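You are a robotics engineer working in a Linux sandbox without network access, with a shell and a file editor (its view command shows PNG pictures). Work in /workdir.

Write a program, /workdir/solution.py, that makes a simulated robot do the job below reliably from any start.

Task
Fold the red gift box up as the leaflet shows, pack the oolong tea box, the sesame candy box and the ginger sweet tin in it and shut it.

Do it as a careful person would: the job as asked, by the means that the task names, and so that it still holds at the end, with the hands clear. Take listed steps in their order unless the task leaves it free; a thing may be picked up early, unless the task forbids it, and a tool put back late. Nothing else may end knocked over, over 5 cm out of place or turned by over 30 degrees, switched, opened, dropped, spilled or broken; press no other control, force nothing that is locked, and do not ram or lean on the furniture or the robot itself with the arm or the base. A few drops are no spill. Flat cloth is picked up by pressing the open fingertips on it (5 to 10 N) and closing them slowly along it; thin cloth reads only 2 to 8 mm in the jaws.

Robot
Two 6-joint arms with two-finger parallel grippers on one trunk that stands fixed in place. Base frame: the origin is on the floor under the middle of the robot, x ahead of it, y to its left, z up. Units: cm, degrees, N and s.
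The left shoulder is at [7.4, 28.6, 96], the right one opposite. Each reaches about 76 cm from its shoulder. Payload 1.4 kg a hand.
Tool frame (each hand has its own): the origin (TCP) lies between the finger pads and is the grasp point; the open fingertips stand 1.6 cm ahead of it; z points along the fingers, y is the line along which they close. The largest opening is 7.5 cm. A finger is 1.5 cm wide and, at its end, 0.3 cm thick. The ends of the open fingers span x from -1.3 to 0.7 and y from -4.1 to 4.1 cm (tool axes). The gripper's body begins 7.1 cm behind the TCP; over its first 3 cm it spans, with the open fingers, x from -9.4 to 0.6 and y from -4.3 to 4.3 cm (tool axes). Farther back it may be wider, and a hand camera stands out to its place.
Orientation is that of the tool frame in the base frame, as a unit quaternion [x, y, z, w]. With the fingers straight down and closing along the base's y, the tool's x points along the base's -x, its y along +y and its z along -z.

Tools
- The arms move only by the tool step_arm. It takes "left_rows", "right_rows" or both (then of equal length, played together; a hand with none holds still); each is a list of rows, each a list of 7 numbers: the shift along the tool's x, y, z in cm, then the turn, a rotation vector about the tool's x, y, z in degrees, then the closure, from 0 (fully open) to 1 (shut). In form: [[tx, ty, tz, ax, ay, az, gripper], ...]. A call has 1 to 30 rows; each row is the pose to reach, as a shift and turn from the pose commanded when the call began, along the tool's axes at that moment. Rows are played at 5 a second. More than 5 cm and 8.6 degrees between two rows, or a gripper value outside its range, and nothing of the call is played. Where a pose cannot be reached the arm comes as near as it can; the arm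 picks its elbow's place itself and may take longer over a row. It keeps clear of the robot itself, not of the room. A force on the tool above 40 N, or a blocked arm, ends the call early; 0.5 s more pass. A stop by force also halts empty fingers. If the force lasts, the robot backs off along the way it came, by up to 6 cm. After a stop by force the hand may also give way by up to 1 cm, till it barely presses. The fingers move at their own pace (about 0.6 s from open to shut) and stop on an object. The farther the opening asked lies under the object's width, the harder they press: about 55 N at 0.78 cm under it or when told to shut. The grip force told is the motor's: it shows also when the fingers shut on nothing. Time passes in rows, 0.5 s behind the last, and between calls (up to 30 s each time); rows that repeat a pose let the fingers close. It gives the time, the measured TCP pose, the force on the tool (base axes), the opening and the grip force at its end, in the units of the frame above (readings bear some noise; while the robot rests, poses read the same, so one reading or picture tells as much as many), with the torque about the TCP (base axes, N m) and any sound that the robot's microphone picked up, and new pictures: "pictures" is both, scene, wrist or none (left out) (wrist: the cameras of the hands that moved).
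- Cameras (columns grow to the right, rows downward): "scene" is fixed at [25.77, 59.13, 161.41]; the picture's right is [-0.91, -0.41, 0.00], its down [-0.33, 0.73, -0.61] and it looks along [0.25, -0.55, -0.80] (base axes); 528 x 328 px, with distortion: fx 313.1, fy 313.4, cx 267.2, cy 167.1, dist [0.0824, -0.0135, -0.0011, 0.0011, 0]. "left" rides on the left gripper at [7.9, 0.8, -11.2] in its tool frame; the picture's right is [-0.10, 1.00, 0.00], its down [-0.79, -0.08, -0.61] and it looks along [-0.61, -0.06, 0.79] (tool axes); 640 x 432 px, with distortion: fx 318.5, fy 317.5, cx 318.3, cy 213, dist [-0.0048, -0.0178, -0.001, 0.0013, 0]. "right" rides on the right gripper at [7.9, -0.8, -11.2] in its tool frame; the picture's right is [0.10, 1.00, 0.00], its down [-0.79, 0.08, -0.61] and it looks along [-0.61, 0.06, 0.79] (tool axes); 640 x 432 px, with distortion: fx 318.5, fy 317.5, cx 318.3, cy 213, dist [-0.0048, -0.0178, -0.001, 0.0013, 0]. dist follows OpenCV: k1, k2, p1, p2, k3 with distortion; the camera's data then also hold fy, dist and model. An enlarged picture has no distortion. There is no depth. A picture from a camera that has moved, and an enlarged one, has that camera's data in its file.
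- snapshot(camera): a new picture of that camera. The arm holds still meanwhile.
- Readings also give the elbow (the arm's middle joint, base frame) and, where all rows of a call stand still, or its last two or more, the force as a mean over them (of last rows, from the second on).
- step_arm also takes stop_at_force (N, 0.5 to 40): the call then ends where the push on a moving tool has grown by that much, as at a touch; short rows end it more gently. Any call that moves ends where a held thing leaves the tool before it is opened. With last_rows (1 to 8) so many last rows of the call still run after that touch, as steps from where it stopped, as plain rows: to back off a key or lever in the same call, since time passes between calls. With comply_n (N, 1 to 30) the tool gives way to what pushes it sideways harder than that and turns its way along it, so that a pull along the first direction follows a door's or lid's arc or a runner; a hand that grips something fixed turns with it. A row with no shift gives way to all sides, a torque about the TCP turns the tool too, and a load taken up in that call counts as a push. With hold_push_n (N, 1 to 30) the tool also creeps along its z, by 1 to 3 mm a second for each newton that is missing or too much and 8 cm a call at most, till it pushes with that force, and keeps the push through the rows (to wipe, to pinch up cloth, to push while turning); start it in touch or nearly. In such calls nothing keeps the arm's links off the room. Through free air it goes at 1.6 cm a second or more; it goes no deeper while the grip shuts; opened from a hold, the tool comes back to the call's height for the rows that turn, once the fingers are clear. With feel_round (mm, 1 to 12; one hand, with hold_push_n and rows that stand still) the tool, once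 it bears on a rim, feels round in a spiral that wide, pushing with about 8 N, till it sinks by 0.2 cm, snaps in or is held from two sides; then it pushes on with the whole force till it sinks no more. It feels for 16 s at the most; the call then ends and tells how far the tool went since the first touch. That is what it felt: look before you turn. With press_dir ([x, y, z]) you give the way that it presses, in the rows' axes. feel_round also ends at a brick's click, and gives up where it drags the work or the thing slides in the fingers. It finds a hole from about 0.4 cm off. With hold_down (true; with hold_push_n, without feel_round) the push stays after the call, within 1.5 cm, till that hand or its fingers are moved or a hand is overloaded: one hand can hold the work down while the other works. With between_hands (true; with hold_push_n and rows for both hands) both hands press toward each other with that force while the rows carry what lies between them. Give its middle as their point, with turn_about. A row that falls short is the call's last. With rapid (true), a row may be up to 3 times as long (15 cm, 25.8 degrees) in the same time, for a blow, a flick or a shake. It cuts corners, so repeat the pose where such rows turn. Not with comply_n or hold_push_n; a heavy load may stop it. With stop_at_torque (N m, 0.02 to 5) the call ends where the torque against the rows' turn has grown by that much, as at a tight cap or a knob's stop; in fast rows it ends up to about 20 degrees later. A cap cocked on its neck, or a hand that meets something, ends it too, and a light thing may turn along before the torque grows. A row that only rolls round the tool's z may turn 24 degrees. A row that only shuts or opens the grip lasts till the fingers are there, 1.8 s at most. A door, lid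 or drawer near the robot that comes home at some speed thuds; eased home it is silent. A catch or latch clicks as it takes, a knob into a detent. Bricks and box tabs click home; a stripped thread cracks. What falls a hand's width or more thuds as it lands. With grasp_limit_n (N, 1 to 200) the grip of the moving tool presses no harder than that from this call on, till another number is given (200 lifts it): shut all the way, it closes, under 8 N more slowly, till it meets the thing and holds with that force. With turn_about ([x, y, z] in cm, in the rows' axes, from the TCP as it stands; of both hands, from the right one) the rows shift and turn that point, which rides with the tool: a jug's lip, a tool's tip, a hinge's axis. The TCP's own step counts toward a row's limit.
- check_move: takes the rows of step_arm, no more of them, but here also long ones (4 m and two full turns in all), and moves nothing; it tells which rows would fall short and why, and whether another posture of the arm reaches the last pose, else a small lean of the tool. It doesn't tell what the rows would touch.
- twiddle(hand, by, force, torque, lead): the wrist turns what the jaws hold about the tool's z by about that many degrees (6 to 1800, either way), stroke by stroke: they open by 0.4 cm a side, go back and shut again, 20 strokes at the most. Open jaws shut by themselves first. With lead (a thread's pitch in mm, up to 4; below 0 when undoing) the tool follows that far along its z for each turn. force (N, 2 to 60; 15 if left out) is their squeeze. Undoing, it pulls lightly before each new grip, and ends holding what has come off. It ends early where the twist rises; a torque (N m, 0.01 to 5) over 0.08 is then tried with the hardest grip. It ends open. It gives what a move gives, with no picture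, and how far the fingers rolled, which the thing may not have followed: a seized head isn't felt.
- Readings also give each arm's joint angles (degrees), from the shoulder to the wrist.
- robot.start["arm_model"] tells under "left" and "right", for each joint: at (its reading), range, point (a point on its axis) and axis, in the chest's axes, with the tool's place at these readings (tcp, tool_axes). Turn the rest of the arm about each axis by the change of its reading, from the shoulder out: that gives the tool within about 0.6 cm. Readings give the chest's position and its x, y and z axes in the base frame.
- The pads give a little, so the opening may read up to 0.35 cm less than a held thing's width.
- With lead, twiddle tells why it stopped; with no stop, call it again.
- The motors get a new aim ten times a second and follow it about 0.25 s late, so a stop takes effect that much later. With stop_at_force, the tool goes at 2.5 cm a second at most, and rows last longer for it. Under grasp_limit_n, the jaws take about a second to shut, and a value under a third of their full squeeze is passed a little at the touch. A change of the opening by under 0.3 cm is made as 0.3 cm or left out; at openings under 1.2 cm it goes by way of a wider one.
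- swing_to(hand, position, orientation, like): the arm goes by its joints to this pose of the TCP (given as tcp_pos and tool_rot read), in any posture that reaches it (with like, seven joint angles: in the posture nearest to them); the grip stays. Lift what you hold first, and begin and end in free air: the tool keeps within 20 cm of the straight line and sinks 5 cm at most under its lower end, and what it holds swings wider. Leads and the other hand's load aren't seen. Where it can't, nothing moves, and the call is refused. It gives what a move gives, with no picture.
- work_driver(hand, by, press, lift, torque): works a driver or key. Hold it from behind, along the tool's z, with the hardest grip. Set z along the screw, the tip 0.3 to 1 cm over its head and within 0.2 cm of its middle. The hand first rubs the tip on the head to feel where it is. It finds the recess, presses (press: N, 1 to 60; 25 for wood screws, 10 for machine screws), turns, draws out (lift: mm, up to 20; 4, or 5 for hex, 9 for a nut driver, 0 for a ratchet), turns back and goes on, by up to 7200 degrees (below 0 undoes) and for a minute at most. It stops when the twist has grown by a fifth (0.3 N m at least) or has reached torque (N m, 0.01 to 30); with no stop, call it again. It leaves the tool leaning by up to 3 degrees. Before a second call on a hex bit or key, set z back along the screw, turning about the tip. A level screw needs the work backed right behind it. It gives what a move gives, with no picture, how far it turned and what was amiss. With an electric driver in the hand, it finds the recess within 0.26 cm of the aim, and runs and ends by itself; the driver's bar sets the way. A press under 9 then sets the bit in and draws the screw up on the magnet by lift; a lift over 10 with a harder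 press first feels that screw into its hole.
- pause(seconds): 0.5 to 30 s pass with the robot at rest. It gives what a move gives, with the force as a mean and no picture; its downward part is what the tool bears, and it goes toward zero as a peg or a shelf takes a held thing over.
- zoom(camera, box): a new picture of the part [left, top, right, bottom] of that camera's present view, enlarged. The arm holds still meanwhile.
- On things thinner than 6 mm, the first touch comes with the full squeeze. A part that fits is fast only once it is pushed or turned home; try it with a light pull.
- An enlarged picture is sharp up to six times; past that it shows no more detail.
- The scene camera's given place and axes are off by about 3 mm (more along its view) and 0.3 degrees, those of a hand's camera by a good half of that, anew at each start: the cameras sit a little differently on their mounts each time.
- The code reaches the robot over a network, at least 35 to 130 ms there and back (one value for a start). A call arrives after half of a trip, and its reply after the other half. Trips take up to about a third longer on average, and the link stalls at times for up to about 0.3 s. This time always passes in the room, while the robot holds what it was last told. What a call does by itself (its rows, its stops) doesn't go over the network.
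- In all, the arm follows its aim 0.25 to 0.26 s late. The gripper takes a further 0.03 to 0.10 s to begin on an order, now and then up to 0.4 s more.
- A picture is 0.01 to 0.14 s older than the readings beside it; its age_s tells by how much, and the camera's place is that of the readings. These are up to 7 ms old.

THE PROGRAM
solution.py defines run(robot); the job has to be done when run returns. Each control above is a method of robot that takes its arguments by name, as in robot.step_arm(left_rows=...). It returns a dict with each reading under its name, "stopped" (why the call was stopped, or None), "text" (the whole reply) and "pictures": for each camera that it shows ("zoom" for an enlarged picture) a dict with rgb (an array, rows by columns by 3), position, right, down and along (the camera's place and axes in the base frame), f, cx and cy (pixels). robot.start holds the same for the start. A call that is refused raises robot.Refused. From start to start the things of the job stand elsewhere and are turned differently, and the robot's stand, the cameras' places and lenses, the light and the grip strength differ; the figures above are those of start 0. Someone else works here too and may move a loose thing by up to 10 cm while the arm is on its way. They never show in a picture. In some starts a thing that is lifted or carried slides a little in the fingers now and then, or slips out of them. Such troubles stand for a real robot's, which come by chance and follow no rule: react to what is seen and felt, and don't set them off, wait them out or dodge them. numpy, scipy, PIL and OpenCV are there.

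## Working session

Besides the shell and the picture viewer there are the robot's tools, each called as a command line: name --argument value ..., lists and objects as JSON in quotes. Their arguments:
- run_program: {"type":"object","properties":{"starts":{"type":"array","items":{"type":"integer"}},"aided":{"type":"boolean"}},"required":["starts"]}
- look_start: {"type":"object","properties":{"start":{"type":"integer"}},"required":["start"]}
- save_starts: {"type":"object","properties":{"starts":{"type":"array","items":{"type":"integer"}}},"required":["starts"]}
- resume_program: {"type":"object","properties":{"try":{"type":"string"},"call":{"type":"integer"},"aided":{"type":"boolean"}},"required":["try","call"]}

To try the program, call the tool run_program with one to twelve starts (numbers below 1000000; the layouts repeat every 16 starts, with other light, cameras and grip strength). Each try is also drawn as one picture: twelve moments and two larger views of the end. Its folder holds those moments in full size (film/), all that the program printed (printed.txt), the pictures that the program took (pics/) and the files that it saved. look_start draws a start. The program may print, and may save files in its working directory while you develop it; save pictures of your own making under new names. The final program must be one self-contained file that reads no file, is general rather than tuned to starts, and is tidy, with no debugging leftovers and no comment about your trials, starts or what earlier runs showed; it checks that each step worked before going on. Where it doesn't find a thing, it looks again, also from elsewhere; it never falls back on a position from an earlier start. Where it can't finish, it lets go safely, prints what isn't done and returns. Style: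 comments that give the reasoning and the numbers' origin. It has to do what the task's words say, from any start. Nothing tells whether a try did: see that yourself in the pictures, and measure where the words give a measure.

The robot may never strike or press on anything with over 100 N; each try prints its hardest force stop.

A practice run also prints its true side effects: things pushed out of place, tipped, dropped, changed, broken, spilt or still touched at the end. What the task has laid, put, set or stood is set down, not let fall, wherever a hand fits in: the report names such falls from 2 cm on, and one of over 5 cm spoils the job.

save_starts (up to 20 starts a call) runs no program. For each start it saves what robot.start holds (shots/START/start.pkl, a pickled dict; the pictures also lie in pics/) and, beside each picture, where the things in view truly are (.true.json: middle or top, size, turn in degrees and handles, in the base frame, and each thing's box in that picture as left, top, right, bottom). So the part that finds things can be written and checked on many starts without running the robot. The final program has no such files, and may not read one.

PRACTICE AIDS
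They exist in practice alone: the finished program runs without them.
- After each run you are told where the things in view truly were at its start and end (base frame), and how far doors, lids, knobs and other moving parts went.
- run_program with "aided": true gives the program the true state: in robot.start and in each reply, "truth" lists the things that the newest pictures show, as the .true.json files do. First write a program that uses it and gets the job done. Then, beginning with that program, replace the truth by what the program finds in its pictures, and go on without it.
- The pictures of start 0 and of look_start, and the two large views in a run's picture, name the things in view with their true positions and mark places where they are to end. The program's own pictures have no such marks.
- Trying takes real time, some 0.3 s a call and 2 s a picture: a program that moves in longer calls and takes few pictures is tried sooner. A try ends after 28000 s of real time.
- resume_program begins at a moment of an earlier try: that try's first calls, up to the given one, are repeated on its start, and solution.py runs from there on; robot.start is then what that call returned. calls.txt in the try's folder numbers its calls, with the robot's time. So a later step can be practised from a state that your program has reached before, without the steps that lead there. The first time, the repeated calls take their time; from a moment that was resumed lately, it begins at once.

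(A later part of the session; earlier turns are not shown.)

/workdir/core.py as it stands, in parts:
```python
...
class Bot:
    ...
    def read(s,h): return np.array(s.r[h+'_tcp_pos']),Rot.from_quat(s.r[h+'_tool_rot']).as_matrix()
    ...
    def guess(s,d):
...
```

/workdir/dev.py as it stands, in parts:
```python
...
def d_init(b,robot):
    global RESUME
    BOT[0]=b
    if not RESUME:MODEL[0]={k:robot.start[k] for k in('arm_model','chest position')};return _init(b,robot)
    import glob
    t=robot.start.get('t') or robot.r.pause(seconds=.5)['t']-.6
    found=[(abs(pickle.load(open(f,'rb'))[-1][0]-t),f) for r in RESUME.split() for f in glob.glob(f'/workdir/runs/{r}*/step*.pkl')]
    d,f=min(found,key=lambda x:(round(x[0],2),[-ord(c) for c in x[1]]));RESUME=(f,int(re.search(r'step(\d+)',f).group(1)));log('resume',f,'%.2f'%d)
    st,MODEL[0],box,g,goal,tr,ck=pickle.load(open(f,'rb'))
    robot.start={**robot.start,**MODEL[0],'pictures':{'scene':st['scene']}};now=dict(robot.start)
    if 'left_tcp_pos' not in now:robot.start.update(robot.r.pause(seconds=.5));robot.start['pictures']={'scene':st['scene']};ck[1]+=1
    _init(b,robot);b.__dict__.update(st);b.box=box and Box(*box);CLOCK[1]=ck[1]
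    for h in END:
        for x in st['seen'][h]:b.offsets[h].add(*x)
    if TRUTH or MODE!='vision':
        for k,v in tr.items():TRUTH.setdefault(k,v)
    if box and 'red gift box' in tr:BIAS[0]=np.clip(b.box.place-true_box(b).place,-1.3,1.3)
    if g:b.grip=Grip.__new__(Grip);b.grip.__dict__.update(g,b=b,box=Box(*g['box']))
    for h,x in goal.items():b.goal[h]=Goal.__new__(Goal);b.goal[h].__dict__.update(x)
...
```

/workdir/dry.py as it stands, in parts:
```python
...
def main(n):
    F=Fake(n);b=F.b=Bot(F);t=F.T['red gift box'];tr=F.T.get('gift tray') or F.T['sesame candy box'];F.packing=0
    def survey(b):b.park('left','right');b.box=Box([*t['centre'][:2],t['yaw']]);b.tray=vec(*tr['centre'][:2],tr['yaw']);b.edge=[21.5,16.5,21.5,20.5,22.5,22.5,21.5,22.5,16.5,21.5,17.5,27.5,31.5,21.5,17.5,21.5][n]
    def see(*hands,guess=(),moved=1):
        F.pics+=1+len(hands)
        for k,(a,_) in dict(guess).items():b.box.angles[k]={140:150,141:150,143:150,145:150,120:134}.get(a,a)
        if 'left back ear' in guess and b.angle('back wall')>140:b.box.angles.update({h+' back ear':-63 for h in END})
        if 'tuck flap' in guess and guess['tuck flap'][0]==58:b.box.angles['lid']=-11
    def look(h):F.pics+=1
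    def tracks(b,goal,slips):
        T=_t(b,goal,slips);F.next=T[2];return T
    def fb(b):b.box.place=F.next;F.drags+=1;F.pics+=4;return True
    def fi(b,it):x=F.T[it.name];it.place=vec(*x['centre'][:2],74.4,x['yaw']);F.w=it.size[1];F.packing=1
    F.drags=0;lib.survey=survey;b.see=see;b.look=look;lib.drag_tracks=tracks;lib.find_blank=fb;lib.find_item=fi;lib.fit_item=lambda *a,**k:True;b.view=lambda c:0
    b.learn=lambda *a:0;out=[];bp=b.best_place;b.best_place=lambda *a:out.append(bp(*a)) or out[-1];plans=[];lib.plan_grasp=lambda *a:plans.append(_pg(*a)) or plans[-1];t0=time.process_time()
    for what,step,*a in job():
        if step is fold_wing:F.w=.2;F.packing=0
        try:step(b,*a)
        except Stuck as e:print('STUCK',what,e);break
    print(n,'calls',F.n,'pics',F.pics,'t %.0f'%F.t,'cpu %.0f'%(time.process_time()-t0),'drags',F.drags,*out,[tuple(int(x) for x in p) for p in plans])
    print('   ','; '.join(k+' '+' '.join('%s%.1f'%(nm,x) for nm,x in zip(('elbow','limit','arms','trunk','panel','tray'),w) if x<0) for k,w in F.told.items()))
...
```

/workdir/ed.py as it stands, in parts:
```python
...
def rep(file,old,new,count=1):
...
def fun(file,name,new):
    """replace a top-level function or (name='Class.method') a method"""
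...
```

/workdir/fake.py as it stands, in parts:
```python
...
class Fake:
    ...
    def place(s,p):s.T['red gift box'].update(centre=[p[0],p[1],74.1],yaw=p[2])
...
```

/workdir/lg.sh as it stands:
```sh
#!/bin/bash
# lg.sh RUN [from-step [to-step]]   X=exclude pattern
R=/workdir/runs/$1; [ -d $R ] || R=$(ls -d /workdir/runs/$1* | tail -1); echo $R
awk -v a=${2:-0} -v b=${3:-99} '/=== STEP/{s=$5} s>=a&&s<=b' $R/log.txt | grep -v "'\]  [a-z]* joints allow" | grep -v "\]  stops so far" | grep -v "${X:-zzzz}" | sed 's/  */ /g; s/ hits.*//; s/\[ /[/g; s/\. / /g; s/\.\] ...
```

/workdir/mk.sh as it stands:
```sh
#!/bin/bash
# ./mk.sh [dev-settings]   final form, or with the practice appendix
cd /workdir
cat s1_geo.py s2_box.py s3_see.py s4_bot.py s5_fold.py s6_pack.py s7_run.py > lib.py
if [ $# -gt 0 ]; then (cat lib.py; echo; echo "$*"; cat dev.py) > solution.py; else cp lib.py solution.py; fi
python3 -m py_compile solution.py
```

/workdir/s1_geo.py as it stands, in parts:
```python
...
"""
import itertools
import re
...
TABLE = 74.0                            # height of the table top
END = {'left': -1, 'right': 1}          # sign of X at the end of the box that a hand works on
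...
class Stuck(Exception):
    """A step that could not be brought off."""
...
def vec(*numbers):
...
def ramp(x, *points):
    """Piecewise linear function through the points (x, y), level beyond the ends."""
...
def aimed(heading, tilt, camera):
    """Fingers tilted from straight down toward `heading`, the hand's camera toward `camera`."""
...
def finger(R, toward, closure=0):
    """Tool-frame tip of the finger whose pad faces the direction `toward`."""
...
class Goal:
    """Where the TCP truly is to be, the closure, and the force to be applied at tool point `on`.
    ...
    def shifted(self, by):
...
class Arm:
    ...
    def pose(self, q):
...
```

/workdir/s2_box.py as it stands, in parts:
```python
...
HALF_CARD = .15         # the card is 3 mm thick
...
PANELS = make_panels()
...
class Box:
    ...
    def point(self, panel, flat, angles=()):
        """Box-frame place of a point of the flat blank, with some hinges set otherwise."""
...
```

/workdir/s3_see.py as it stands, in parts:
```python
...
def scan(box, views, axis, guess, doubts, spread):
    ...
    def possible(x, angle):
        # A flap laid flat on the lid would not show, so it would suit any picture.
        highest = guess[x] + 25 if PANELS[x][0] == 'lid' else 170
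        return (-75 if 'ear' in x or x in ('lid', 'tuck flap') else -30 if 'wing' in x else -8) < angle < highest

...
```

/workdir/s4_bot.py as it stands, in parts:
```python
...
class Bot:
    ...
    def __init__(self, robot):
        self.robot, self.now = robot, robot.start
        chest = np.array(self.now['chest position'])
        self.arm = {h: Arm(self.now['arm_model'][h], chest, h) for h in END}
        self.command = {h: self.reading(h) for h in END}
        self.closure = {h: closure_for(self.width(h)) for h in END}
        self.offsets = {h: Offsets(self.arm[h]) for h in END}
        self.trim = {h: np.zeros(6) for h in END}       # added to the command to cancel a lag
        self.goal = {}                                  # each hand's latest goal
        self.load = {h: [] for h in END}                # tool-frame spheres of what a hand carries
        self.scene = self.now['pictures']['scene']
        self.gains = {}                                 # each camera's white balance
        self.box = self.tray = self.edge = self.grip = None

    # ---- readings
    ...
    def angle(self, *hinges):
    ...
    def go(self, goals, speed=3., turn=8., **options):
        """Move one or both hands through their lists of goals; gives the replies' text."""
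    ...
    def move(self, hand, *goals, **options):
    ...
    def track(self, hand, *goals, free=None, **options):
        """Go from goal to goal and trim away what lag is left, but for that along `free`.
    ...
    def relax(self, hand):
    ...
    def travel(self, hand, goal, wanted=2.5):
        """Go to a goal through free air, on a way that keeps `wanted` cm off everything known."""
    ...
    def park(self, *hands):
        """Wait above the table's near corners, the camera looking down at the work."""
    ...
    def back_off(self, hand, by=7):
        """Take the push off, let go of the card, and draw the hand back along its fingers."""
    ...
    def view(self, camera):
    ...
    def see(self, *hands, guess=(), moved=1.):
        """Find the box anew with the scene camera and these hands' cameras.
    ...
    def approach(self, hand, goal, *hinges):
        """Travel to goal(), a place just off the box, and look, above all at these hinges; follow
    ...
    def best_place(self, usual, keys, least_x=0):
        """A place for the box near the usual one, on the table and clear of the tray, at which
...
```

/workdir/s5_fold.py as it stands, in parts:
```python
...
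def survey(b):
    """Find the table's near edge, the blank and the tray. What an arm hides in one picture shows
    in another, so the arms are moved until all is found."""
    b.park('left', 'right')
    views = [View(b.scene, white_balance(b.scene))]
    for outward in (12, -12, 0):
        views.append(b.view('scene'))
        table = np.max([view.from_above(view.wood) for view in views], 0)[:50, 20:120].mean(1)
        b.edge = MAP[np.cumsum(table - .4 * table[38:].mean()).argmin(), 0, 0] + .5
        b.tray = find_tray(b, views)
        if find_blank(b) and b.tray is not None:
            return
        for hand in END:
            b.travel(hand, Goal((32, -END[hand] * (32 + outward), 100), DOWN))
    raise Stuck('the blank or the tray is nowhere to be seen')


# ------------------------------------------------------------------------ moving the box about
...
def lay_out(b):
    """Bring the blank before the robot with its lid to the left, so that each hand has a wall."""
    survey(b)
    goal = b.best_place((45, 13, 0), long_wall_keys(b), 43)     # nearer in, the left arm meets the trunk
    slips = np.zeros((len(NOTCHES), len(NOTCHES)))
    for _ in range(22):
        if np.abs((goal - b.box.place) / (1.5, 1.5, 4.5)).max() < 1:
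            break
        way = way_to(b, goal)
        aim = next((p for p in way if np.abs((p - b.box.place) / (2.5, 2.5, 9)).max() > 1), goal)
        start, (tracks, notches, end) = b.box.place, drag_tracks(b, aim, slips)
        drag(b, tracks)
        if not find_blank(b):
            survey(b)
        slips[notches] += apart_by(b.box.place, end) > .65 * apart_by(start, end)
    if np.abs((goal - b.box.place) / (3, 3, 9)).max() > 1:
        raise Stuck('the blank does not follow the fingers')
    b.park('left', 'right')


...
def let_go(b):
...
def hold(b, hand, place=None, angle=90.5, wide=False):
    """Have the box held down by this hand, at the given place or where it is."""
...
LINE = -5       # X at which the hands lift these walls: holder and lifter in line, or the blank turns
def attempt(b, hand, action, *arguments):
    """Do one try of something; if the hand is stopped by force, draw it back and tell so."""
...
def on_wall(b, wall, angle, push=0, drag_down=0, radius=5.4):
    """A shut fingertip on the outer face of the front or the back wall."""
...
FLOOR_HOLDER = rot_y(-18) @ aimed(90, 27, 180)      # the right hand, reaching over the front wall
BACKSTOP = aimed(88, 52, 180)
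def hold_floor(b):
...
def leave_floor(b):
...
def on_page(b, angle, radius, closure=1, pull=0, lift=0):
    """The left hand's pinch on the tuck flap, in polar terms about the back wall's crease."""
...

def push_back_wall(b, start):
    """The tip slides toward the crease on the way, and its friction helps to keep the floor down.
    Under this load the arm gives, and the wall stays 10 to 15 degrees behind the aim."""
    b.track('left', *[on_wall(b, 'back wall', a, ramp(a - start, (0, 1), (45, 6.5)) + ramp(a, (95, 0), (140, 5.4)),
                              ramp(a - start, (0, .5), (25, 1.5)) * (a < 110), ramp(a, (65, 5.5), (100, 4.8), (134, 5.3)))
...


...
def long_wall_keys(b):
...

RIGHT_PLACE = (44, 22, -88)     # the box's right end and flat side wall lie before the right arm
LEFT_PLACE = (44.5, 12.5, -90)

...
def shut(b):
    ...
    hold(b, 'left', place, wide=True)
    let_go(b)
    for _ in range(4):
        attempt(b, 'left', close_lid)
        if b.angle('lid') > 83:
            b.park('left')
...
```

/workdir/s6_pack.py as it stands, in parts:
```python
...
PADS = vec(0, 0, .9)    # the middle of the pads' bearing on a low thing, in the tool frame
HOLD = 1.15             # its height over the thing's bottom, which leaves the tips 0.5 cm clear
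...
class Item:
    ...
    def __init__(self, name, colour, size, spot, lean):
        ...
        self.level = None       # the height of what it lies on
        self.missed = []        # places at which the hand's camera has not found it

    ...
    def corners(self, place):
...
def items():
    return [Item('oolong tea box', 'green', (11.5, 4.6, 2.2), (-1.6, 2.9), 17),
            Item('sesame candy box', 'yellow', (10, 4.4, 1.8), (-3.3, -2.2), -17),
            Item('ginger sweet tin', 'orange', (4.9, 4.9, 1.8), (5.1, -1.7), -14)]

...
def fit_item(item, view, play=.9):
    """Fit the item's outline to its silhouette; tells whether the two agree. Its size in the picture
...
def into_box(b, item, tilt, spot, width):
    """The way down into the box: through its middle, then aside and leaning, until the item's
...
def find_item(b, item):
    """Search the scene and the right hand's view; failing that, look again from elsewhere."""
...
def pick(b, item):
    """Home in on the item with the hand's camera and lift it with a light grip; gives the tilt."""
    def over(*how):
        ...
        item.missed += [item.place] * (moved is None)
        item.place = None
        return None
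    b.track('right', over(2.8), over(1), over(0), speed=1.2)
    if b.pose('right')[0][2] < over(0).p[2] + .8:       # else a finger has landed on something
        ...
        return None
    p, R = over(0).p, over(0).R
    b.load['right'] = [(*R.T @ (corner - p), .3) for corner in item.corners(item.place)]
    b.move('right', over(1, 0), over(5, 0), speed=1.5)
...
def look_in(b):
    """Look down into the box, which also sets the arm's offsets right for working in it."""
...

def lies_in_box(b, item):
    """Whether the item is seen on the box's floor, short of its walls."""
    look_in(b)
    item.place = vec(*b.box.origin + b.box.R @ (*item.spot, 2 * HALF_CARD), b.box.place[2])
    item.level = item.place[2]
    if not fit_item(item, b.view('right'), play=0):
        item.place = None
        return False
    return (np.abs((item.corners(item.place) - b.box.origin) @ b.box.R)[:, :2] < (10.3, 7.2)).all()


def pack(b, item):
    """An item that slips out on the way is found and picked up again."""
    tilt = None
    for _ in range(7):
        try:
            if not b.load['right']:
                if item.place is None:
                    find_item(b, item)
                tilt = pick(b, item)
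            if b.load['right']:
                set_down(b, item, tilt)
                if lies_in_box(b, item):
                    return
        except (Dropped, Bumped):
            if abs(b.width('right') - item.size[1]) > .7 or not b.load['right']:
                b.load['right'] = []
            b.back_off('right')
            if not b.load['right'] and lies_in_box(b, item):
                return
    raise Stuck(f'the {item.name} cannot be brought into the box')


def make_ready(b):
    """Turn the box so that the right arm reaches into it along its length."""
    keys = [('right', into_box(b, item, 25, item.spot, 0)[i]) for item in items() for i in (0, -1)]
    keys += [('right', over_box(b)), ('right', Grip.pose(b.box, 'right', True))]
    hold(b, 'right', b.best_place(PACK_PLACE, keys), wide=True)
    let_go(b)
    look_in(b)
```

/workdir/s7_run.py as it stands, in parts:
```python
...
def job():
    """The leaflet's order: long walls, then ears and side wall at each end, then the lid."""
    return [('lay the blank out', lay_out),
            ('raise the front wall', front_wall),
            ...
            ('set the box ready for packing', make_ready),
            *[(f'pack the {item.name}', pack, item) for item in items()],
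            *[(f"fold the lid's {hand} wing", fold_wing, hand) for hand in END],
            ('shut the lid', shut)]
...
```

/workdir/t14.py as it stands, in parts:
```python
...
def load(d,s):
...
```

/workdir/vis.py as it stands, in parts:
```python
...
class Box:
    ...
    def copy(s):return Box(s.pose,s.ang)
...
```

```bash
cd /workdir && for d in runs/086_start* runs/085_start*; do echo "${d: -2} $(grep -h 'go hold_floor' $d/log.txt | sed -n 2,3p | sed 's/.*tip \(.*\) goal.*F \(.*\) w.*/\1\2/' | tr '\n' ' ') $(grep -h 'see hold_floor' $d/log.txt | tail -1 | sed 's/.*hold_floor:[0-9]* \(.*\) err.*\] \(.*\) hits.*/\1 \2/' | cut -c1-40) $(grep -h 'see turn_page' $d/log.txt | head -1 | sed 's/.*turn_page:[0-9]* \(.*\) err.*\(back=[^ ]* lid=[^ ]*\).*/\1 \2/')" | sed 's/  */ /g'; done; N=75 W=170 ./lg.sh 086_start84 2 2 | grep "turn_page:1599" | sed -n '1p;4p;6p;8p;10p;12p'
```

```text
76 [-4.5 0.7 2. ][-1.1 -0.4 3.3] [-5.1 -1.4 0.3][-0.1 -3.6 25.1] [45.2 13.5 0.6] front=71(70) Lfrontear= [44.8 14.4 1.7] back=43(48) lid=18(11)
77 [-4.5 0.7 1.7][0.5 0.2 2.5] [-4.8 -1.7 0.2][-0.7 -4.3 23.7] [44.9 17.2 -1.9] front=68(72) [44.6 18.2 -0.5] back=46(47) lid=11(10)
78 [-4.6 0.8 1.6][-0.5 -1.1 4.6] [-5.1 -1.7 0.1][-1.3 -5.3 24.2] [44. 13.7 -1. ] front=70(71) [43.5 14.5 0.3] back=49(49) lid=10(7)
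79 [-4.7 0.8 1.6][-1.4 -1.4 4. ] [-5. -1.6 0.1][-0.2 -3.9 24.6] [43.6 17. -3.8] front=73(70) [43.3 18. -2.2] back=49(48) lid=11(11)
80 [-4.7 0.4 1.3][-2.6 -1.7 2.4] [-5.3 -1.4 -0.1][ 0.3 -2.9 22.8] [45.4 12.2 -0.7] front=68(73) [45.1 12.7 0.7] back=47(47) lid=12(11)
81 [-4.8 0.7 1.6][1.1 3.7 2.1] [-5.3 -1.6 -0.1][-0.9 -3.5 21.7] [42.5 20.5 -0.4] front=72(70) Lfrontear= [42.1 21.4 0.9] back=45(48) lid=16(12)
82 [-4.6 0.5 1.4][0.4 0.4 2.8] [-5. -1.7 -0.2][ 0.7 -2.2 23.2] [44.3 14. 0.4] front=69(73) [42.8 9.7 0.4] back=15(16) lid=31(31)
83 [-4.5 0.8 1.8][0.7 2.6 6.1] [-5. -1.6 0.1][-2.8 -6.3 23.1] [46. 15.3 1.7] front=68(71) Lfrontear= [45.5 16.3 3.3] back=49(48) lid=9(11)
84 [-4.8 0.5 1.2][-1. -0. 1.6] [-5.1 -1.5 -0. ][ 0.7 -3. 23.3] [44.1 12.5 -2.4] front=69(74) Lfrontear= [43.8 13.5 -0.9] back=167(48) lid=9(12)
85 [-4.7 0.6 1.5][1.1 0. 2.2] [-5.1 -1.7 -0.1][-0.8 -4.4 23.6] [44.5 13. -1.6] front=68(72) [44. 13.5 -0.1] back=47(48) lid=13(11)
86 [-4.7 0.7 1.8][-0.4 -0.1 3.6] [-4.8 -1.6 0.4][-1. -5.7 26. ] [43.9 12.9 -1.7] front=72(73) [43.6 13.7 -0.2] back=166(47) lid=11(11)
87 [-4.5 0.6 1.6][-0.4 0.8 4.4] [-5. -1.8 0.2][ 0.1 -4.5 24.3] [44.2 14.8 -2. ] front=68(71) [44. 15.6 -0.5] back=48(47) lid=12(13)
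64 [-4.3 0.9 1.9][-1.4 -0.7 4.8] [-4.9 -1.4 0.4][ 0. -4. 24.] [45.4 12.3 1.1] front=69(70) [44.9 13.2 2.5] back=47(47) lid=12(11)
65 [-4.6 0.7 1.7][0.3 1.5 2.8] [-5. -1.6 0.1][-0.6 -4.3 24.6] [41.8 18.5 -1.9] front=70(72) [41.6 19.3 -0.8] back=47(48) lid=14(11)
66 [-4.5 0.8 1.9][ 0.2 -0.8 4. ] [-4.9 -1.8 0.1][-0.4 -5.5 24.6] [44.6 14. -0.2] front=77(68) Lfrontear= [44.4 14.4 0.7] back=46(47) lid=11(10)
67 [-4.8 0.8 1.6][-0.1 -1.2 3.8] [-5.4 -1.7 0.1][-1.3 -2.9 24.4] [39. 17.6 -0.8] front=70(71) [38.5 18.9 1.1] back=48(47) lid=12(12)
68 [-4.5 0.6 1.5][-2.7 -3.3 2.5] [-4.9 -1.6 0.2][ 0.5 -2.5 23.6] [44.9 12.8 -1.5] front=69(72) [44.6 13.7 -0.5] back=46(48) lid=11(11)
69 [-4.5 0.9 1.8][-1.2 -1.7 5.5] [-5. -1.5 0.1][-0.1 -6. 22.9] [44.2 13. -1. ] front=68(70) [44. 13.6 0.3] back=48(49) lid=7(7)
70 [-4.7 0.8 1.9][-1.8 -2.7 4.3] [-4.9 -2. 0.3][ 1.3 -4.5 25.2] [44.1 16.3 -1.5] front=77(73) [43.7 17.3 -0.2] back=49(49) lid=7(8)
71 [-4.8 0.7 1.6][-4.6 -6. 4.2] [-5.2 -1.8 0.1][ 0.2 -2.7 24.8] [44.4 16. -2.1] front=73(73) [44.3 16.9 -0.8] back=44(48) lid=13(12)
72 [-4.6 0.9 1.8][-0.1 -1.6 3.8] [-4.8 -1.8 0.3][-0.6 -4.9 25.3] [43. 17.5 -3.5] front=68(71) [42.7 18.5 -2. ] back=49(48) lid=10(12)
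73 [-4.8 0.7 1.6][-1.9 -2.3 4.9] [-5.2 -1.6 0.1][-2.6 -4.8 23.6] [44. 17.5 -5.6] front=81(71) Lfrontear= [43.7 18.5 -3.9] back=49(48) lid=11(11)
74 [-4.8 0.9 1.7][ 0.5 -1.5 3.2] [-5.1 -1.7 0.1][ 1.1 -3.1 24.1] [44.4 13. -2.8] front=67(73) Lfrontear= [44.1 13.7 -1.7] back=49(48) lid=9(11)
75 
194  go turn_page:1599 l tip [-3.3 28.1 6.3] goal [-3.1 28.1 6 ] F [-0.5 -0.2 -0.1] w 0.22 g 51
197  go turn_page:1599 l tip [-2.7 25.7 12.7] goal [-3.1 25 12.6] F [3.6 0.3 -5.8] w 0.22 g 51
199  go turn_page:1599 l tip [-2.8 22.9 16.7] goal [-3.1 22 16.2] F [2.5 -2 -7.1] w 0.22 g 51
201  go turn_page:1599 l tip [-3.1 15.5 21.4] goal [-3.2 14.9 20.9] F [2.2 1.1 -4.3] w 0.22 g 51
203  go turn_page:1599 l tip [-3.3 6.2 23 ] goal [-3.2 5.7 22.5] F [0.4 3.2 -7 ] w 0.22 g 50
205  go turn_page:1599 l tip [-3.4 1.1 22.2] goal [-3.2 0.7 21.8] F [1.6 5 -7.5] w 0.22 g 51
```

```bash
cd /workdir && sed -n 274,283p s5_fold.py; sed -n 300,416p s5_fold.py; grep -h "out of reach" runs/086_start*/log.txt | grep -v "turn_page\|prebend" | sed 's/  */ /g; s/left hand out of reach, approached as far as the arm can//; s/right hand out of reach, approached as far as the arm can//' | cut -c1-150
```

```text
def let_go(b):
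    if b.grip:
        grip, b.grip = b.grip, None
        grip.release()
        b.park(grip.hand)


def hold(b, hand, place=None, angle=90.5, wide=False):


# -------------------------------------------------------------------- the front and back walls

LINE = -5       # X at which the hands lift these walls: holder and lifter in line, or the blank turns


def attempt(b, hand, action, *arguments):
    """Do one try of something; if the hand is stopped by force, draw it back and tell so."""
    try:
        return action(b, *arguments)
    except Bumped:
        b.back_off(hand)
        b.see(hand, moved=3)
        return False


def lift_front(b):
    """Give the front wall a first bend, so that a fingertip can get under it.

    Nothing slides under flat card. So the inner pad of an open finger is pressed against the cut
    edge and takes it up by friction, while the left hand holds the floor down.
    """
    holder, ahead = aimed(280, 40, 180), vec(0, 1, 0)
    b.travel('left', b.at((LINE, 6, 6), holder, 1))
    b.approach('right', lambda: b.at((LINE, -14, 6), aimed(90, 6, 180), 0))
    b.look('left')
    b.move('left', b.at((LINE, 3.5, 2), holder), b.at((LINE, 3.5, .3), holder), speed=2)
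    b.move('left', b.at((LINE, 3.5, .3), holder, force=(0, -3, -22)), speed=1)

    def pad(y, z, force=None, closure=0):
        return b.at((LINE, y, z), R, closure, finger(R, ahead, closure), force)

    def pad_now():
        return b.tip('right', finger(R, ahead))

    # Each try leaves a little more set; a steeper hand then gets further under the edge.
    for tilt, push, down in ((8, 12, 6), (15, 12, 6), (28, 10, 4), (28, 9, 4)):
        R = aimed(90, tilt, 180)
        b.move('right', pad(-15, 2), pad(-14.2, .1), pad(-14.2, .1, (0, 0, -3)), speed=1)
        b.look('right')
        z0 = pad_now()[2]
        b.move('right', pad(-13.2, z0, (0, 5, -3)), pad(-13.2, z0, (0, push + 2, -down)), speed=.6)
        b.look('right')
        y0 = pad_now()[1]
        for arc in ((0, 3, 6, 9, 12), (15, 18), (21,), (24,), (27,), (30,), (35,), (42,), (49,), (56,)):
            b.move('right', *[pad(y0 + 6.8 - 6.8 * cos(a), z0 + 6.8 * sin(a),
                                  rot_x(-a) @ (0, push * min(1, (70 - a) / 40), min(5, a / 3))) for a in arc], speed=.3)
            if pad_now()[2] > 3.8 or pad_now()[1] > y0 + 3:
                break
        if pad_now()[2] > 3.7 and pad_now()[1] < y0 + 3.5:
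            break
        b.move('right', pad(-15, pad_now()[2]), pad(-16, 3), speed=1)
    R = aimed(90, 30, 180)
    b.move('right', pad(-11.5, 3.5, (0, 4, 1)), pad(-9.5, 3.8, (0, 5, 1)), speed=1)
    b.move('right', pad(-13, 2.5), pad(-18, 2.5), pad(-17, 2, closure=1), pad(-17, 1.5, closure=1), speed=1)
    b.move('left', b.at((LINE, 3.5, .4), holder), b.at((LINE, 5, 3), holder), speed=1.5)
    b.see('right', guess={'front wall': (14, 10)})


def on_wall(b, wall, angle, push=0, drag_down=0, radius=5.4):
    """A shut fingertip on the outer face of the front or the back wall."""
    if wall == 'front wall':
        s, x, R = -1, -3, aimed(72, ramp(angle, (30, 48), (70, 35)), 190)
    else:
        s, x, R = 1, LINE, rot_y(-10) @ aimed(280, ramp(angle, (60, 58), (90, 45), (125, 30)), 190)
    force = (0, -s * (push * sin(angle) * (1 if push < 12 else .8) + drag_down * cos(angle)),
             push * cos(angle) - drag_down * sin(angle))
    return b.at(b.box.point(wall, (x, s * (DEPTH + radius), -.45), {wall: angle}), R, 1, force=force)


def ears_of(wall):
    return [f'{hand} {wall.split()[0]} ear' for hand in END]


def ease_off(b, hand, wall):
    """Let an overfolded wall rise behind the fingertip."""
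    b.move(hand, on_wall(b, wall, 140, 6), *[on_wall(b, wall, a) for a in range(135, 70, -10)], speed=1.5)


def fold_front(b, push):
    """From 134 on the wall's flat ears bear on the side walls; 15 N take it to about 138."""
    wall, holder, start = 'front wall', aimed(277, 48, 180), b.angle('front wall')
    b.travel('left', b.at((-3, 5.5, 2.5), holder, 1))
    b.look('left')
    b.move('left', b.at((-3, 5.5, .3), holder), b.at((-3, 5.5, .3), holder, force=(0, -3, -18)), speed=1.5)
    before = max(8, start - 15)
    b.travel('right', on_wall(b, wall, before, radius=9), wanted=.8)
    b.look('right')
    b.move('right', on_wall(b, wall, before, radius=5.8))
    b.track('right', *[on_wall(b, wall, a, 6) for a in np.arange(start, 138, 12)], speed=1.5)
    b.relax('right')
    b.move('right', on_wall(b, wall, 145, push), speed=1)
    b.wait(30)
    ease_off(b, 'right', wall)
    b.move('right', on_wall(b, wall, 60, radius=12))
    b.move('left', b.at((-3, 5.5, .5), holder), b.at((-3, 12, 6), holder), speed=2)
    b.see('right', guess={wall: (83, 12), **dict.fromkeys(ears_of(wall), (-8, 10))}, moved=2)


def front_wall(b):
    """It need not stay quite upright, as it will be held in the fingers."""
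    push = 15
    for _ in range(5):
        if b.angle('front wall') < 7:
            attempt(b, 'right', lift_front)
        if b.angle('front wall') >= 7:
            attempt(b, 'right', fold_front, push)
        if b.angle('front wall') >= 76:
            return
        push += 4 * (b.angle('front wall') > 60)
    raise Stuck('the front wall does not stay up')


FLOOR_HOLDER = rot_y(-18) @ aimed(90, 27, 180)      # the right hand, reaching over the front wall
BACKSTOP = aimed(88, 52, 180)

 800 1255.4 ! pick:2397 ['r'] : row 10 (row 10: the arm would meet the robot's body; short by 0.8 cm and 1.0 degrees)
 802 1256.2 ! pick:2403 ['r'] : row 1 (row 1: the arm would meet the robot's body; short by 1.6 cm and 1.0 degrees)
 804 1257.1 ! pick:2411 ['r'] : row 1 (row 1: the arm would meet the robot's body; short by 1.2 cm and 1.0 degrees)
 805 1257.8 ! pick:2411 ['r'] : row 1 (row 1: the arm would meet the robot's body; short by 1.3 cm and 0.0 degrees)
 806 1258.6 ! pick:2411 ['r'] : row 1 (row 1: the arm would meet the robot's body; short by 1.2 cm and 0.0 degrees)
 807 1259.4 ! pick:2416 ['r'] : row 1 (row 1: the arm would meet the robot's body; short by 2.9 cm and 1.0 degrees)
 619 1028.1 ! look_in:2448 ['r'] : row 29 (row 29: the arm can't take that pose from this posture; short by 0.5 cm and 1.0 degrees)
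 620 1029.1 ! look_in:2448 ['r'] : row 1 (row 1: the arm can't take that pose from this posture; short by 0.4 cm and 2.0 degrees)
 750 1144.4 ! pick:2397 ['r'] : row 10 (row 10: the arm can't take that pose from this posture; short by 1.1 cm and 1.0 degrees)
 793 1235.3 ! set_down:2430 ['r'] : row 14 (row 14: joint 4 at its end (1 is at the shoulder); short by 1.7 cm and 1.0 degrees)
 806 1261.8 ! look_in:2448 ['r'] : row 6 (row 6: the arm can't take that pose from this posture; short by 2.7 cm and 7.0 degrees)
 286 455.5 ! fold_back:1696 ['r'] : row 7 (row 7: the arm can't take that pose from this posture; short by 0.9 cm and 0.0 degrees)
 364 549.9 ! attempt:1422 ['l'] : row 1 (row 1: the arm would meet the robot's body; short by 1.4 cm and 0.0 degrees)
 234 366.3 ! __init__:1325 ['l'] : row 21 (row 21: joint 4 at its end (1 is at the shoulder); short by 1.1 cm and 1.0 degrees)
 199 331.6 ! __init__:1327 ['l'] : row 3 (row 3: the arm would meet the robot's body; short by 1.4 cm and 0.0 degrees)
 200 332.9 ! __init__:1328 ['l'] : row 1 (row 1: the arm would meet the robot's body; short by 2.3 cm and 0.0 degrees)
 201 333.7 ! release:1379 ['l'] : row 1 (row 1: the arm would meet the robot's body; short by 1.0 cm and 3.0 degrees)
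 202 334.4 ! release:1379 ['l'] : row 1 (row 1: the arm would meet the robot's body; short by 0.7 cm and 5.0 degrees)
 203 335.2 ! release:1381 ['l'] : row 1 (row 1: the arm would meet the robot's body; short by 1.3 cm and 6.0 degrees)
 204 336.0 ! release:1382 ['l'] : row 1 (row 1: the arm would meet the robot's body; short by 1.3 cm and 6.0 degrees)
 212 348.9 ! __init__:1327 ['l'] : row 4 (row 4: the arm would meet the robot's body; short by 1.6 cm and 0.0 degrees)
 213 350.5 ! __init__:1328 ['l'] : row 1 (row 1: the arm would meet the robot's body; short by 1.6 cm and 0.0 degrees)
 214 351.3 ! release:1379 ['l'] : row 1 (row 1: the arm would meet the robot's body; short by 0.9 cm and 1.0 degrees)
 215 352.1 ! release:1379 ['l'] : row 1 (row 1: the arm would meet the robot's body; short by 0.9 cm and 0.0 degrees)
 216 352.8 ! release:1381 ['l'] : row 1 (row 1: the arm would meet the robot's body; short by 1.7 cm and 0.0 degrees)
 217 353.6 ! release:1382 ['l'] : row 1 (row 1: the arm would meet the robot's body; short by 1.7 cm and 0.0 degrees)
 225 365.7 ! __init__:1327 ['l'] : row 3 (row 3: the arm would meet the robot's body; short by 0.5 cm and 0.0 degrees)
 226 366.9 ! __init__:1328 ['l'] : row 1 (row 1: the arm would meet the robot's body; short by 1.8 cm and 0.0 degrees)
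 227 367.9 ! carry:1361 ['l'] : row 1 (row 1: the arm would meet the robot's body; short by 1.3 cm and 0.0 degrees)
 228 368.7 ! carry:1361 ['l'] : row 1 (row 1: the arm would meet the robot's body; short by 2.9 cm and 8.0 degrees)
 229 369.4 ! carry:1361 ['l'] : row 1 (row 1: the arm would meet the robot's body; short by 1.7 cm and 7.0 degrees)
 230 370.2 ! press:1369 ['l'] : row 1 (row 1: the arm would meet the robot's body; short by 0.8 cm and 7.0 degrees)
 232 371.6 ! release:1379 ['l'] : row 1 (row 1: the arm would meet the robot's body; short by 0.5 cm and 8.0 degrees)
 233 372.4 ! release:1379 ['l'] : row 1 (row 1: the arm would meet the robot's body; short by 0.2 cm and 8.0 degrees)
 234 373.1 ! release:1381 ['l'] : row 1 (row 1: the arm would meet the robot's body; short by 0.4 cm and 7.0 degrees)
 235 374.4 ! release:1382 ['l'] : row 1 (row 1: the arm would meet the robot's body; short by 0.2 cm and 7.0 degrees)
 886 1326.9 ! look_in:2448 ['r'] : row 28 (row 28: the arm can't take that pose from this posture; short by 1.6 cm and 2.0 degrees)
```

```bash
cd /workdir && cat > e2.py <<'EOF'
from ed import *
rep('s3_see.py',"""        # A flap laid flat on the lid would not show, so it would suit any picture.
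        highest = guess[x] + 25 if PANELS[x][0] == 'lid' else 170
""","""        # A panel laid flat on its neighbour would not show, so it would suit any picture.
        highest = min(170, guess[x] + (25 if PANELS[x][0] == 'lid' else 40 if x in ('front wall', 'back wall') else 170))
""")
rep('s5_fold.py',"RIGHT_PLACE = (44, 22, -88)  ","RIGHT_PLACE = (42.5, 22, -89)")
rep('s5_fold.py',"LEFT_PLACE = (44.5, 12.5, -90)","LEFT_PLACE = (42.8, 12, -89)")
rep('s5_fold.py',"    goal = b.best_place((45, 13, 0), long_wall_keys(b), 43)     # nearer in, the left arm meets the trunk\n","    goal = wall_place(b)\n")
fun('s5_fold.py','long_wall_keys','''def wall_place(b):
    """Where the long walls are raised; with the box nearer than x = 43 the left arm meets the trunk."""
    low = aimed(90, 30, 180)
    steep = aimed(90, 8, 180)
    keys = [('right', b.at((LINE, -18, 2), low, 0, finger(low, (0, 1, 0)))),
            ('right', b.at((LINE, -13, 1), steep, 0, finger(steep, (0, 1, 0)), (0, 12, 0))),
            ('right', on_wall(b, 'front wall', 8, radius=9)), ('right', on_wall(b, 'front wall', 148)),
            ('right', b.at((LINE, .2, .3), FLOOR_HOLDER, 1)), ('right', b.at((LINE, -7.5, 0), BACKSTOP, 1)),
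            ('left', b.at((-3, 5.5, .3), aimed(277, 48, 180), 1)), ('left', on_page(b, 105, 24)),
            ('left', on_page(b, 58, 31)), ('left', on_wall(b, 'back wall', 36)),
            ('left', b.at((LINE, 37, 2), aimed(270, 10, 180), 0))]
    return b.best_place((45, 13, 0), keys, 43)
''')
fun('s5_fold.py','back_wall','''def bring_back(b, home):
    """Carry a box that has slid far from its place back there, by the front wall."""
    if np.abs((b.box.place - home) / (4, 4.5, 12)).max() > 1:
        b.park('left')
        hold(b, 'right', home, 82)
        let_go(b)
        b.see('right', guess={'front wall': (80, 8)})


def back_wall(b):
    """It has to stay at 87 or more, or its ears will stand up in the way of the side walls' tops."""
    home, held_at = b.home, None

    def with_floor_held(action, *arguments):
        nonlocal held_at
        if held_at is None or np.abs((b.box.place - held_at) / (2, 2.5, 6)).max() > 1:
            if held_at is not None:
                leave_floor(b)
            bring_back(b, home)
            hold_floor(b)
            held_at = b.box.place.copy()
        attempt(b, 'left', action, *arguments)

    for push in (6, 7, 8, 6, 7, 8):
        if b.angle('back wall') >= 35:
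            break
        if b.box.point('tuck flap', (0, 32, 0))[2] < 1.4:
            with_floor_held(lift_lid, push)
        if b.box.point('tuck flap', (0, 32, 0))[2] >= 1.4:
            with_floor_held(turn_page)
    if b.angle('back wall') < 30:
        raise Stuck('the lid cannot be lifted')
    target = 147.5
    for _ in range(4):
        for enough in (57, 50, 50):
            if b.angle('back wall') < enough:
                with_floor_held(prebend_back)
        if held_at is not None:
            leave_floor(b)
            held_at = None
        bring_back(b, home)
        attempt(b, 'left', fold_back, target)
        if b.angle('back wall') >= 87:
            break
        target += 3 * (b.angle('back wall') > 70)
    b.park('right', 'left')
    if b.angle('back wall') < 80:
        raise Stuck('the back wall does not stay up')
    if b.box.place[0] < home[0] - 4:        # too near the trunk for the left hand to take it
        bring_back(b, home)
''')
rep('s5_fold.py',"    goal = wall_place(b)\n","    goal = b.home = wall_place(b)\n")
rep('s4_bot.py',"self.box = self.tray = self.edge = self.grip = None","self.box = self.tray = self.edge = self.grip = None\n        self.home = None                                # the box's place for raising the long walls")
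rep('s5_fold.py',"    home, held_at = b.home, None\n","    held_at = None\n")
rep('s5_fold.py','def bring_back(b, home):','def bring_back(b):')
rep('s5_fold.py','(b.box.place - home) / (4, 4.5, 12)','(b.box.place - b.home) / (4, 4.5, 12)')
rep('s5_fold.py',"hold(b, 'right', home, 82)","hold(b, 'right', b.home, 82)")
s=open('s5_fold.py').read().replace('bring_back(b, home)','bring_back(b)').replace('< home[0] - 4','< b.home[0] - 4');open('s5_fold.py','w').write(s)
rep('dev.py',"    if g:b.grip=","    if b.home is None and box:b.home=b.box.place.copy()\n    if g:b.grip=")
rep('s5_fold.py',"        if b.angle('lid') > 83:","        if b.angle('lid') > 85.5:")

# packing
rep('s6_pack.py',"(-3.3, -2.2), -17)","(-2.7, -2.1), -17)")
rep('s6_pack.py',"(5.1, -1.7), -14)","(5.6, -1.7), -14)")
rep('s6_pack.py',"(-1.6, 2.9), 17)","(-1, 2.9), 17)")
rep('s6_pack.py',"        self.missed = []  ","        self.tilt = None        # of the hand that has taken it\n        self.missed = []  ")
rep('s6_pack.py',"lift it with a light grip; gives the tilt.","lift it with a light grip.")
rep('s6_pack.py',"""        item.place = None
        return None
    b.track('right', over(2.8)""","""        item.place = None
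        return
    b.track('right', over(2.8)""")
rep('s6_pack.py',"""        item.place = None
        return None
    p, R = over(0)""","""        item.place = None
        return
    p, R, item.tilt = over(0)""")
rep('s6_pack.py',"over(0).p, over(0).R\n","over(0).p, over(0).R, tilt\n")
rep('s6_pack.py',"speed=1.5)\n    return tilt\n","speed=1.5)\n")
fun('s6_pack.py','set_down','''def let_item_go(b, item, spot, rise=0):
    """Slide the item along the floor till the hand is over the spot, open, and leave the box."""
    held, opened = ([goal.shifted((0, 0, rise)) for goal in into_box(b, item, item.tilt, spot, width)]
                    for width in (0, item.size[1] + 1.1))
    b.track('right', held[-1], held[-1], speed=1)
    b.load['right'] = []
    b.move('right', *[opened[-1]] * 4)
    b.move('right', *opened[-2::-1], speed=1.5)
    b.relax('right')


def set_down(b, item):
    """Carry the item into the box, allowing for any slip in the fingers, and let it go."""
    b.approach('right', lambda: into_box(b, item, item.tilt, item.spot, 0)[0])
    p, R = b.pose('right')
    unslipped = vec(*p + R @ PADS - (0, 0, HOLD), b.box.place[2])
    item.place, item.level = unslipped.copy(), unslipped[2]
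    fit_item(item, b.view('right'))
    if b.width('right') < 1:
        raise Dropped
    tipped = abs(item.place[3] - unslipped[3]) > 8      # the fit takes it for level, and so turns it
    along, _, up = np.clip((item.place - unslipped)[:3] @ b.box.R, (-2, 0, -.8), (2, 0, 0)) * (not tipped)
    spot = item.spot[0] - along, item.spot[1]
    # A long box goes down midway between the side walls, where it has room to come level if it has
    # tipped in the fingers. The hand then has to give way as the box pivots on its lower end.
    way = into_box(b, item, item.tilt, spot if item.round else (-1, spot[1]), 0)
    b.track('right', *[goal.shifted((0, 0, -up)) for goal in way[1:]], speed=1.5)
    bottom = way[-1].shifted((0, 0, -up))
    for _ in range(5):
        lag = (b.pose('right')[0] - bottom.p) @ b.box.R
        if lag[2] < .9:
            break
        b.relax('right')
        bottom = bottom.shifted(np.clip(lag[0], -.7, .7) * b.box.R[:, 0])
        b.move('right', Goal(bottom.p, bottom.R, force=vec(0, 0, -5)), speed=1)
    let_item_go(b, item, spot, -up)
''')
fun('s6_pack.py','lies_in_box','''def lies_in_box(b, item):
    """Whether the item is seen on the box's floor."""
    look_in(b)
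    item.place = vec(*b.box.origin + b.box.R @ (*item.spot, 2 * HALF_CARD), b.box.place[2])
    item.level = item.place[2]
    if fit_item(item, b.view('right'), play=0) and (np.abs((item.place[:3] - b.box.origin) @ b.box.R)[:2] < (9, 6)).all():
        return True
    item.place = None
    return False
''')
fun('s6_pack.py','pack','''def pack(b, item):
    """An item that slips out on the way is found and picked up again."""
    for _ in range(7):
        try:
            if not b.load['right']:
                if item.place is None:
                    find_item(b, item)
                pick(b, item)
            if b.load['right']:
                set_down(b, item)
                if lies_in_box(b, item):
                    return
        except (Dropped, Bumped):
            if abs(b.width('right') - item.size[1]) > .7 or not b.load['right']:
                b.load['right'] = []
            b.back_off('right')
            if item.tilt and not b.load['right'] and lies_in_box(b, item):
                return
    raise Stuck(f'the {item.name} cannot be brought into the box')


def slide_item(b, item):
    """Take the item again where it lies in the box, and slide it to its spot."""
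    x, y, _ = (item.place[:3] - b.box.origin) @ b.box.R
    at = x if item.round else np.clip(x, -3, 1)
    way = into_box(b, item, item.tilt, (at, y - ramp(item.lean, (-17, -.4), (17, .4))), item.size[1] + 1.6)
    b.travel('right', way[0])
    b.track('right', *way[1:], speed=1.5)
    b.move('right', *[Goal(way[-1].p, way[-1].R, 1)] * 8, grasp_limit_n=9)
    let_item_go(b, item, (at + item.spot[0] - x, item.spot[1]))


def tidy(b, things):
    """The lid's wings come down 8.9 cm from the middle, and would land on whatever reaches further."""
    for item in things:
        for _ in range(3):
            if not lies_in_box(b, item) or np.abs((item.corners(item.place) - b.box.origin) @ b.box.R[:, 0]).max() < 8.7:
                break
            attempt(b, 'right', slide_item, item)
''')
rep('s7_run.py',"    return [('lay the blank","    things = items()\n    return [('lay the blank")
rep('s7_run.py',"for item in items()],\n","for item in things],\n            (\"set the things clear of the lid's wings\", tidy, things),\n")
rep('s7_run.py',"""    for hand in END:
        if b.pose(hand)[0][2] < TABLE + 20:
            b.back_off(hand)
""","""    for hand in END:
        if b.pose(hand)[0][2] < TABLE + 20:
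            with contextlib.suppress(Bumped):
                b.back_off(hand)
""")
rep('s1_geo.py',"import itertools","import contextlib\nimport itertools")
EOF
python3 e2.py && ./mk.sh && head -30 s1_geo.py && grep -n "long_wall_keys" *.py | grep -v "^t1\|^e[0-9]"; sed -i 's/if step is fold_wing:/if step is tidy:continue\n        if step is fold_wing:/' dry.py; (timeout 280 python3 dry.py 0 3 2>&1 | tail -12) & (timeout 280 python3 dry.py 12 13 2>&1 | tail -12); wait
```

```text
"""Fold a flat roll-end gift box, pack three things in it and shut it.

Box frame: the origin is the middle of the box's floor on the table, X runs along the box's length
(to the right, seen from the front wall), Y toward the lid and Z up. A hinge reads 0 when flat and
90 when folded as in the finished box. Lengths are in cm, angles in degrees and forces in N.

Creased card springs back: a crease held at an angle a for half a minute keeps about two thirds of
(a - 15), so every panel that has to stand by itself is folded to about 150.
"""
import contextlib
import itertools
import re

import cv2
import numpy as np
from scipy.optimize import least_squares
from scipy.spatial.transform import Rotation

TABLE = 74.0                            # height of the table top
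END = {'left': -1, 'right': 1}          # sign of X at the end of the box that a hand works on
OTHER = {'left': 'right', 'right': 'left'}
BASE = {'left': np.array([6., 30]), 'right': np.array([6., -30])}   # each arm's first axis
TIP = np.array([0, 0, 1.6])             # end of the fingers in the tool frame
DOWN = np.diag([-1., 1, -1])            # fingers straight down, closing along y
JAWS = 7.5                              # largest opening
STIFFNESS = np.array([80, 80, 80, 10, 10, 10.])   # N m/rad: three large and three small motors


class Stuck(Exception):
    """A step that could not be brought off."""
t7.py:21:    for p in((45,13,12),(45,17,0),(47,15,6),(44,19,0),(43,21,-3),(47,17,0)):show(b,p,long_wall_keys)
0 calls 527 pics 141 t 1214 cpu 27 drags 1 [45. 13.  0.] [ 42.5  22.  -89. ] [ 42.8  12.  -89. ] [  41.   12. -122.] [ 42.5  12.  -91. ] [ 42.5  12.  -91. ] [ 41.  11. -92.] [(125, 20, -10), (125, 40, 0), (210, 40, 0)]
    drag:1299lr trunk-0.2; __init__:1329l trunk-0.2; __init__:1330l trunk-0.2; carry:1363l trunk-0.1; twist_tuck:2158l limit-2.0
3 calls 526 pics 141 t 1210 cpu 28 drags 1 [44. 17.  0.] [ 41.5  26.  -89. ] [ 42.8  12.  -89. ] [  41.   12. -122.] [ 42.5  12.  -91. ] [ 42.5  12.  -91. ] [ 41.  11. -92.] [(282, 20, 10), (282, 40, 0), (180, 40, 0)]
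    drag:1299lr trunk-0.2; set_backstop:1637r tray-1.5; bend_lid_back:1676r tray-0.6; __init__:1329l trunk-0.0; __init__:1330l trunk-0.0; carry:1363l trunk-0.1; roll_side:2040r trunk-0.2; twist_tuck:2158l limit-2.0; pick:2433r trunk-0.4; pick:2451r trunk-0.1
12 calls 553 pics 149 t 1244 cpu 30 drags 3 [45. 13.  0.] [ 42.5  22.  -89. ] [ 42.8  12.  -89. ] [  43.   11. -119.] [ 42.5  12.  -91. ] [ 42.5  12.  -91. ] [ 41.  11. -92.] [(194, 25, 10), (194, 40, 0), (270, 40, 10)]
    __init__:1329l trunk-0.2; __init__:1330l trunk-0.2; carry:1363l trunk-0.1; twist_tuck:2158l limit-2.0
13 calls 538 pics 145 t 1243 cpu 29 drags 2 [47. 17. -3.] [ 43.5  23.  -89. ] [ 42.8  12.  -89. ] [  41.   12. -122.] [ 42.5  12.  -91. ] [ 42.5  12.  -91. ] [ 41.  11. -92.] [(-95, 20, -10), (-95, 40, 0), (180, 40, 0)]
    lift_front:1458r elbow-0.1; twist_tuck:2158l limit-2.0
```

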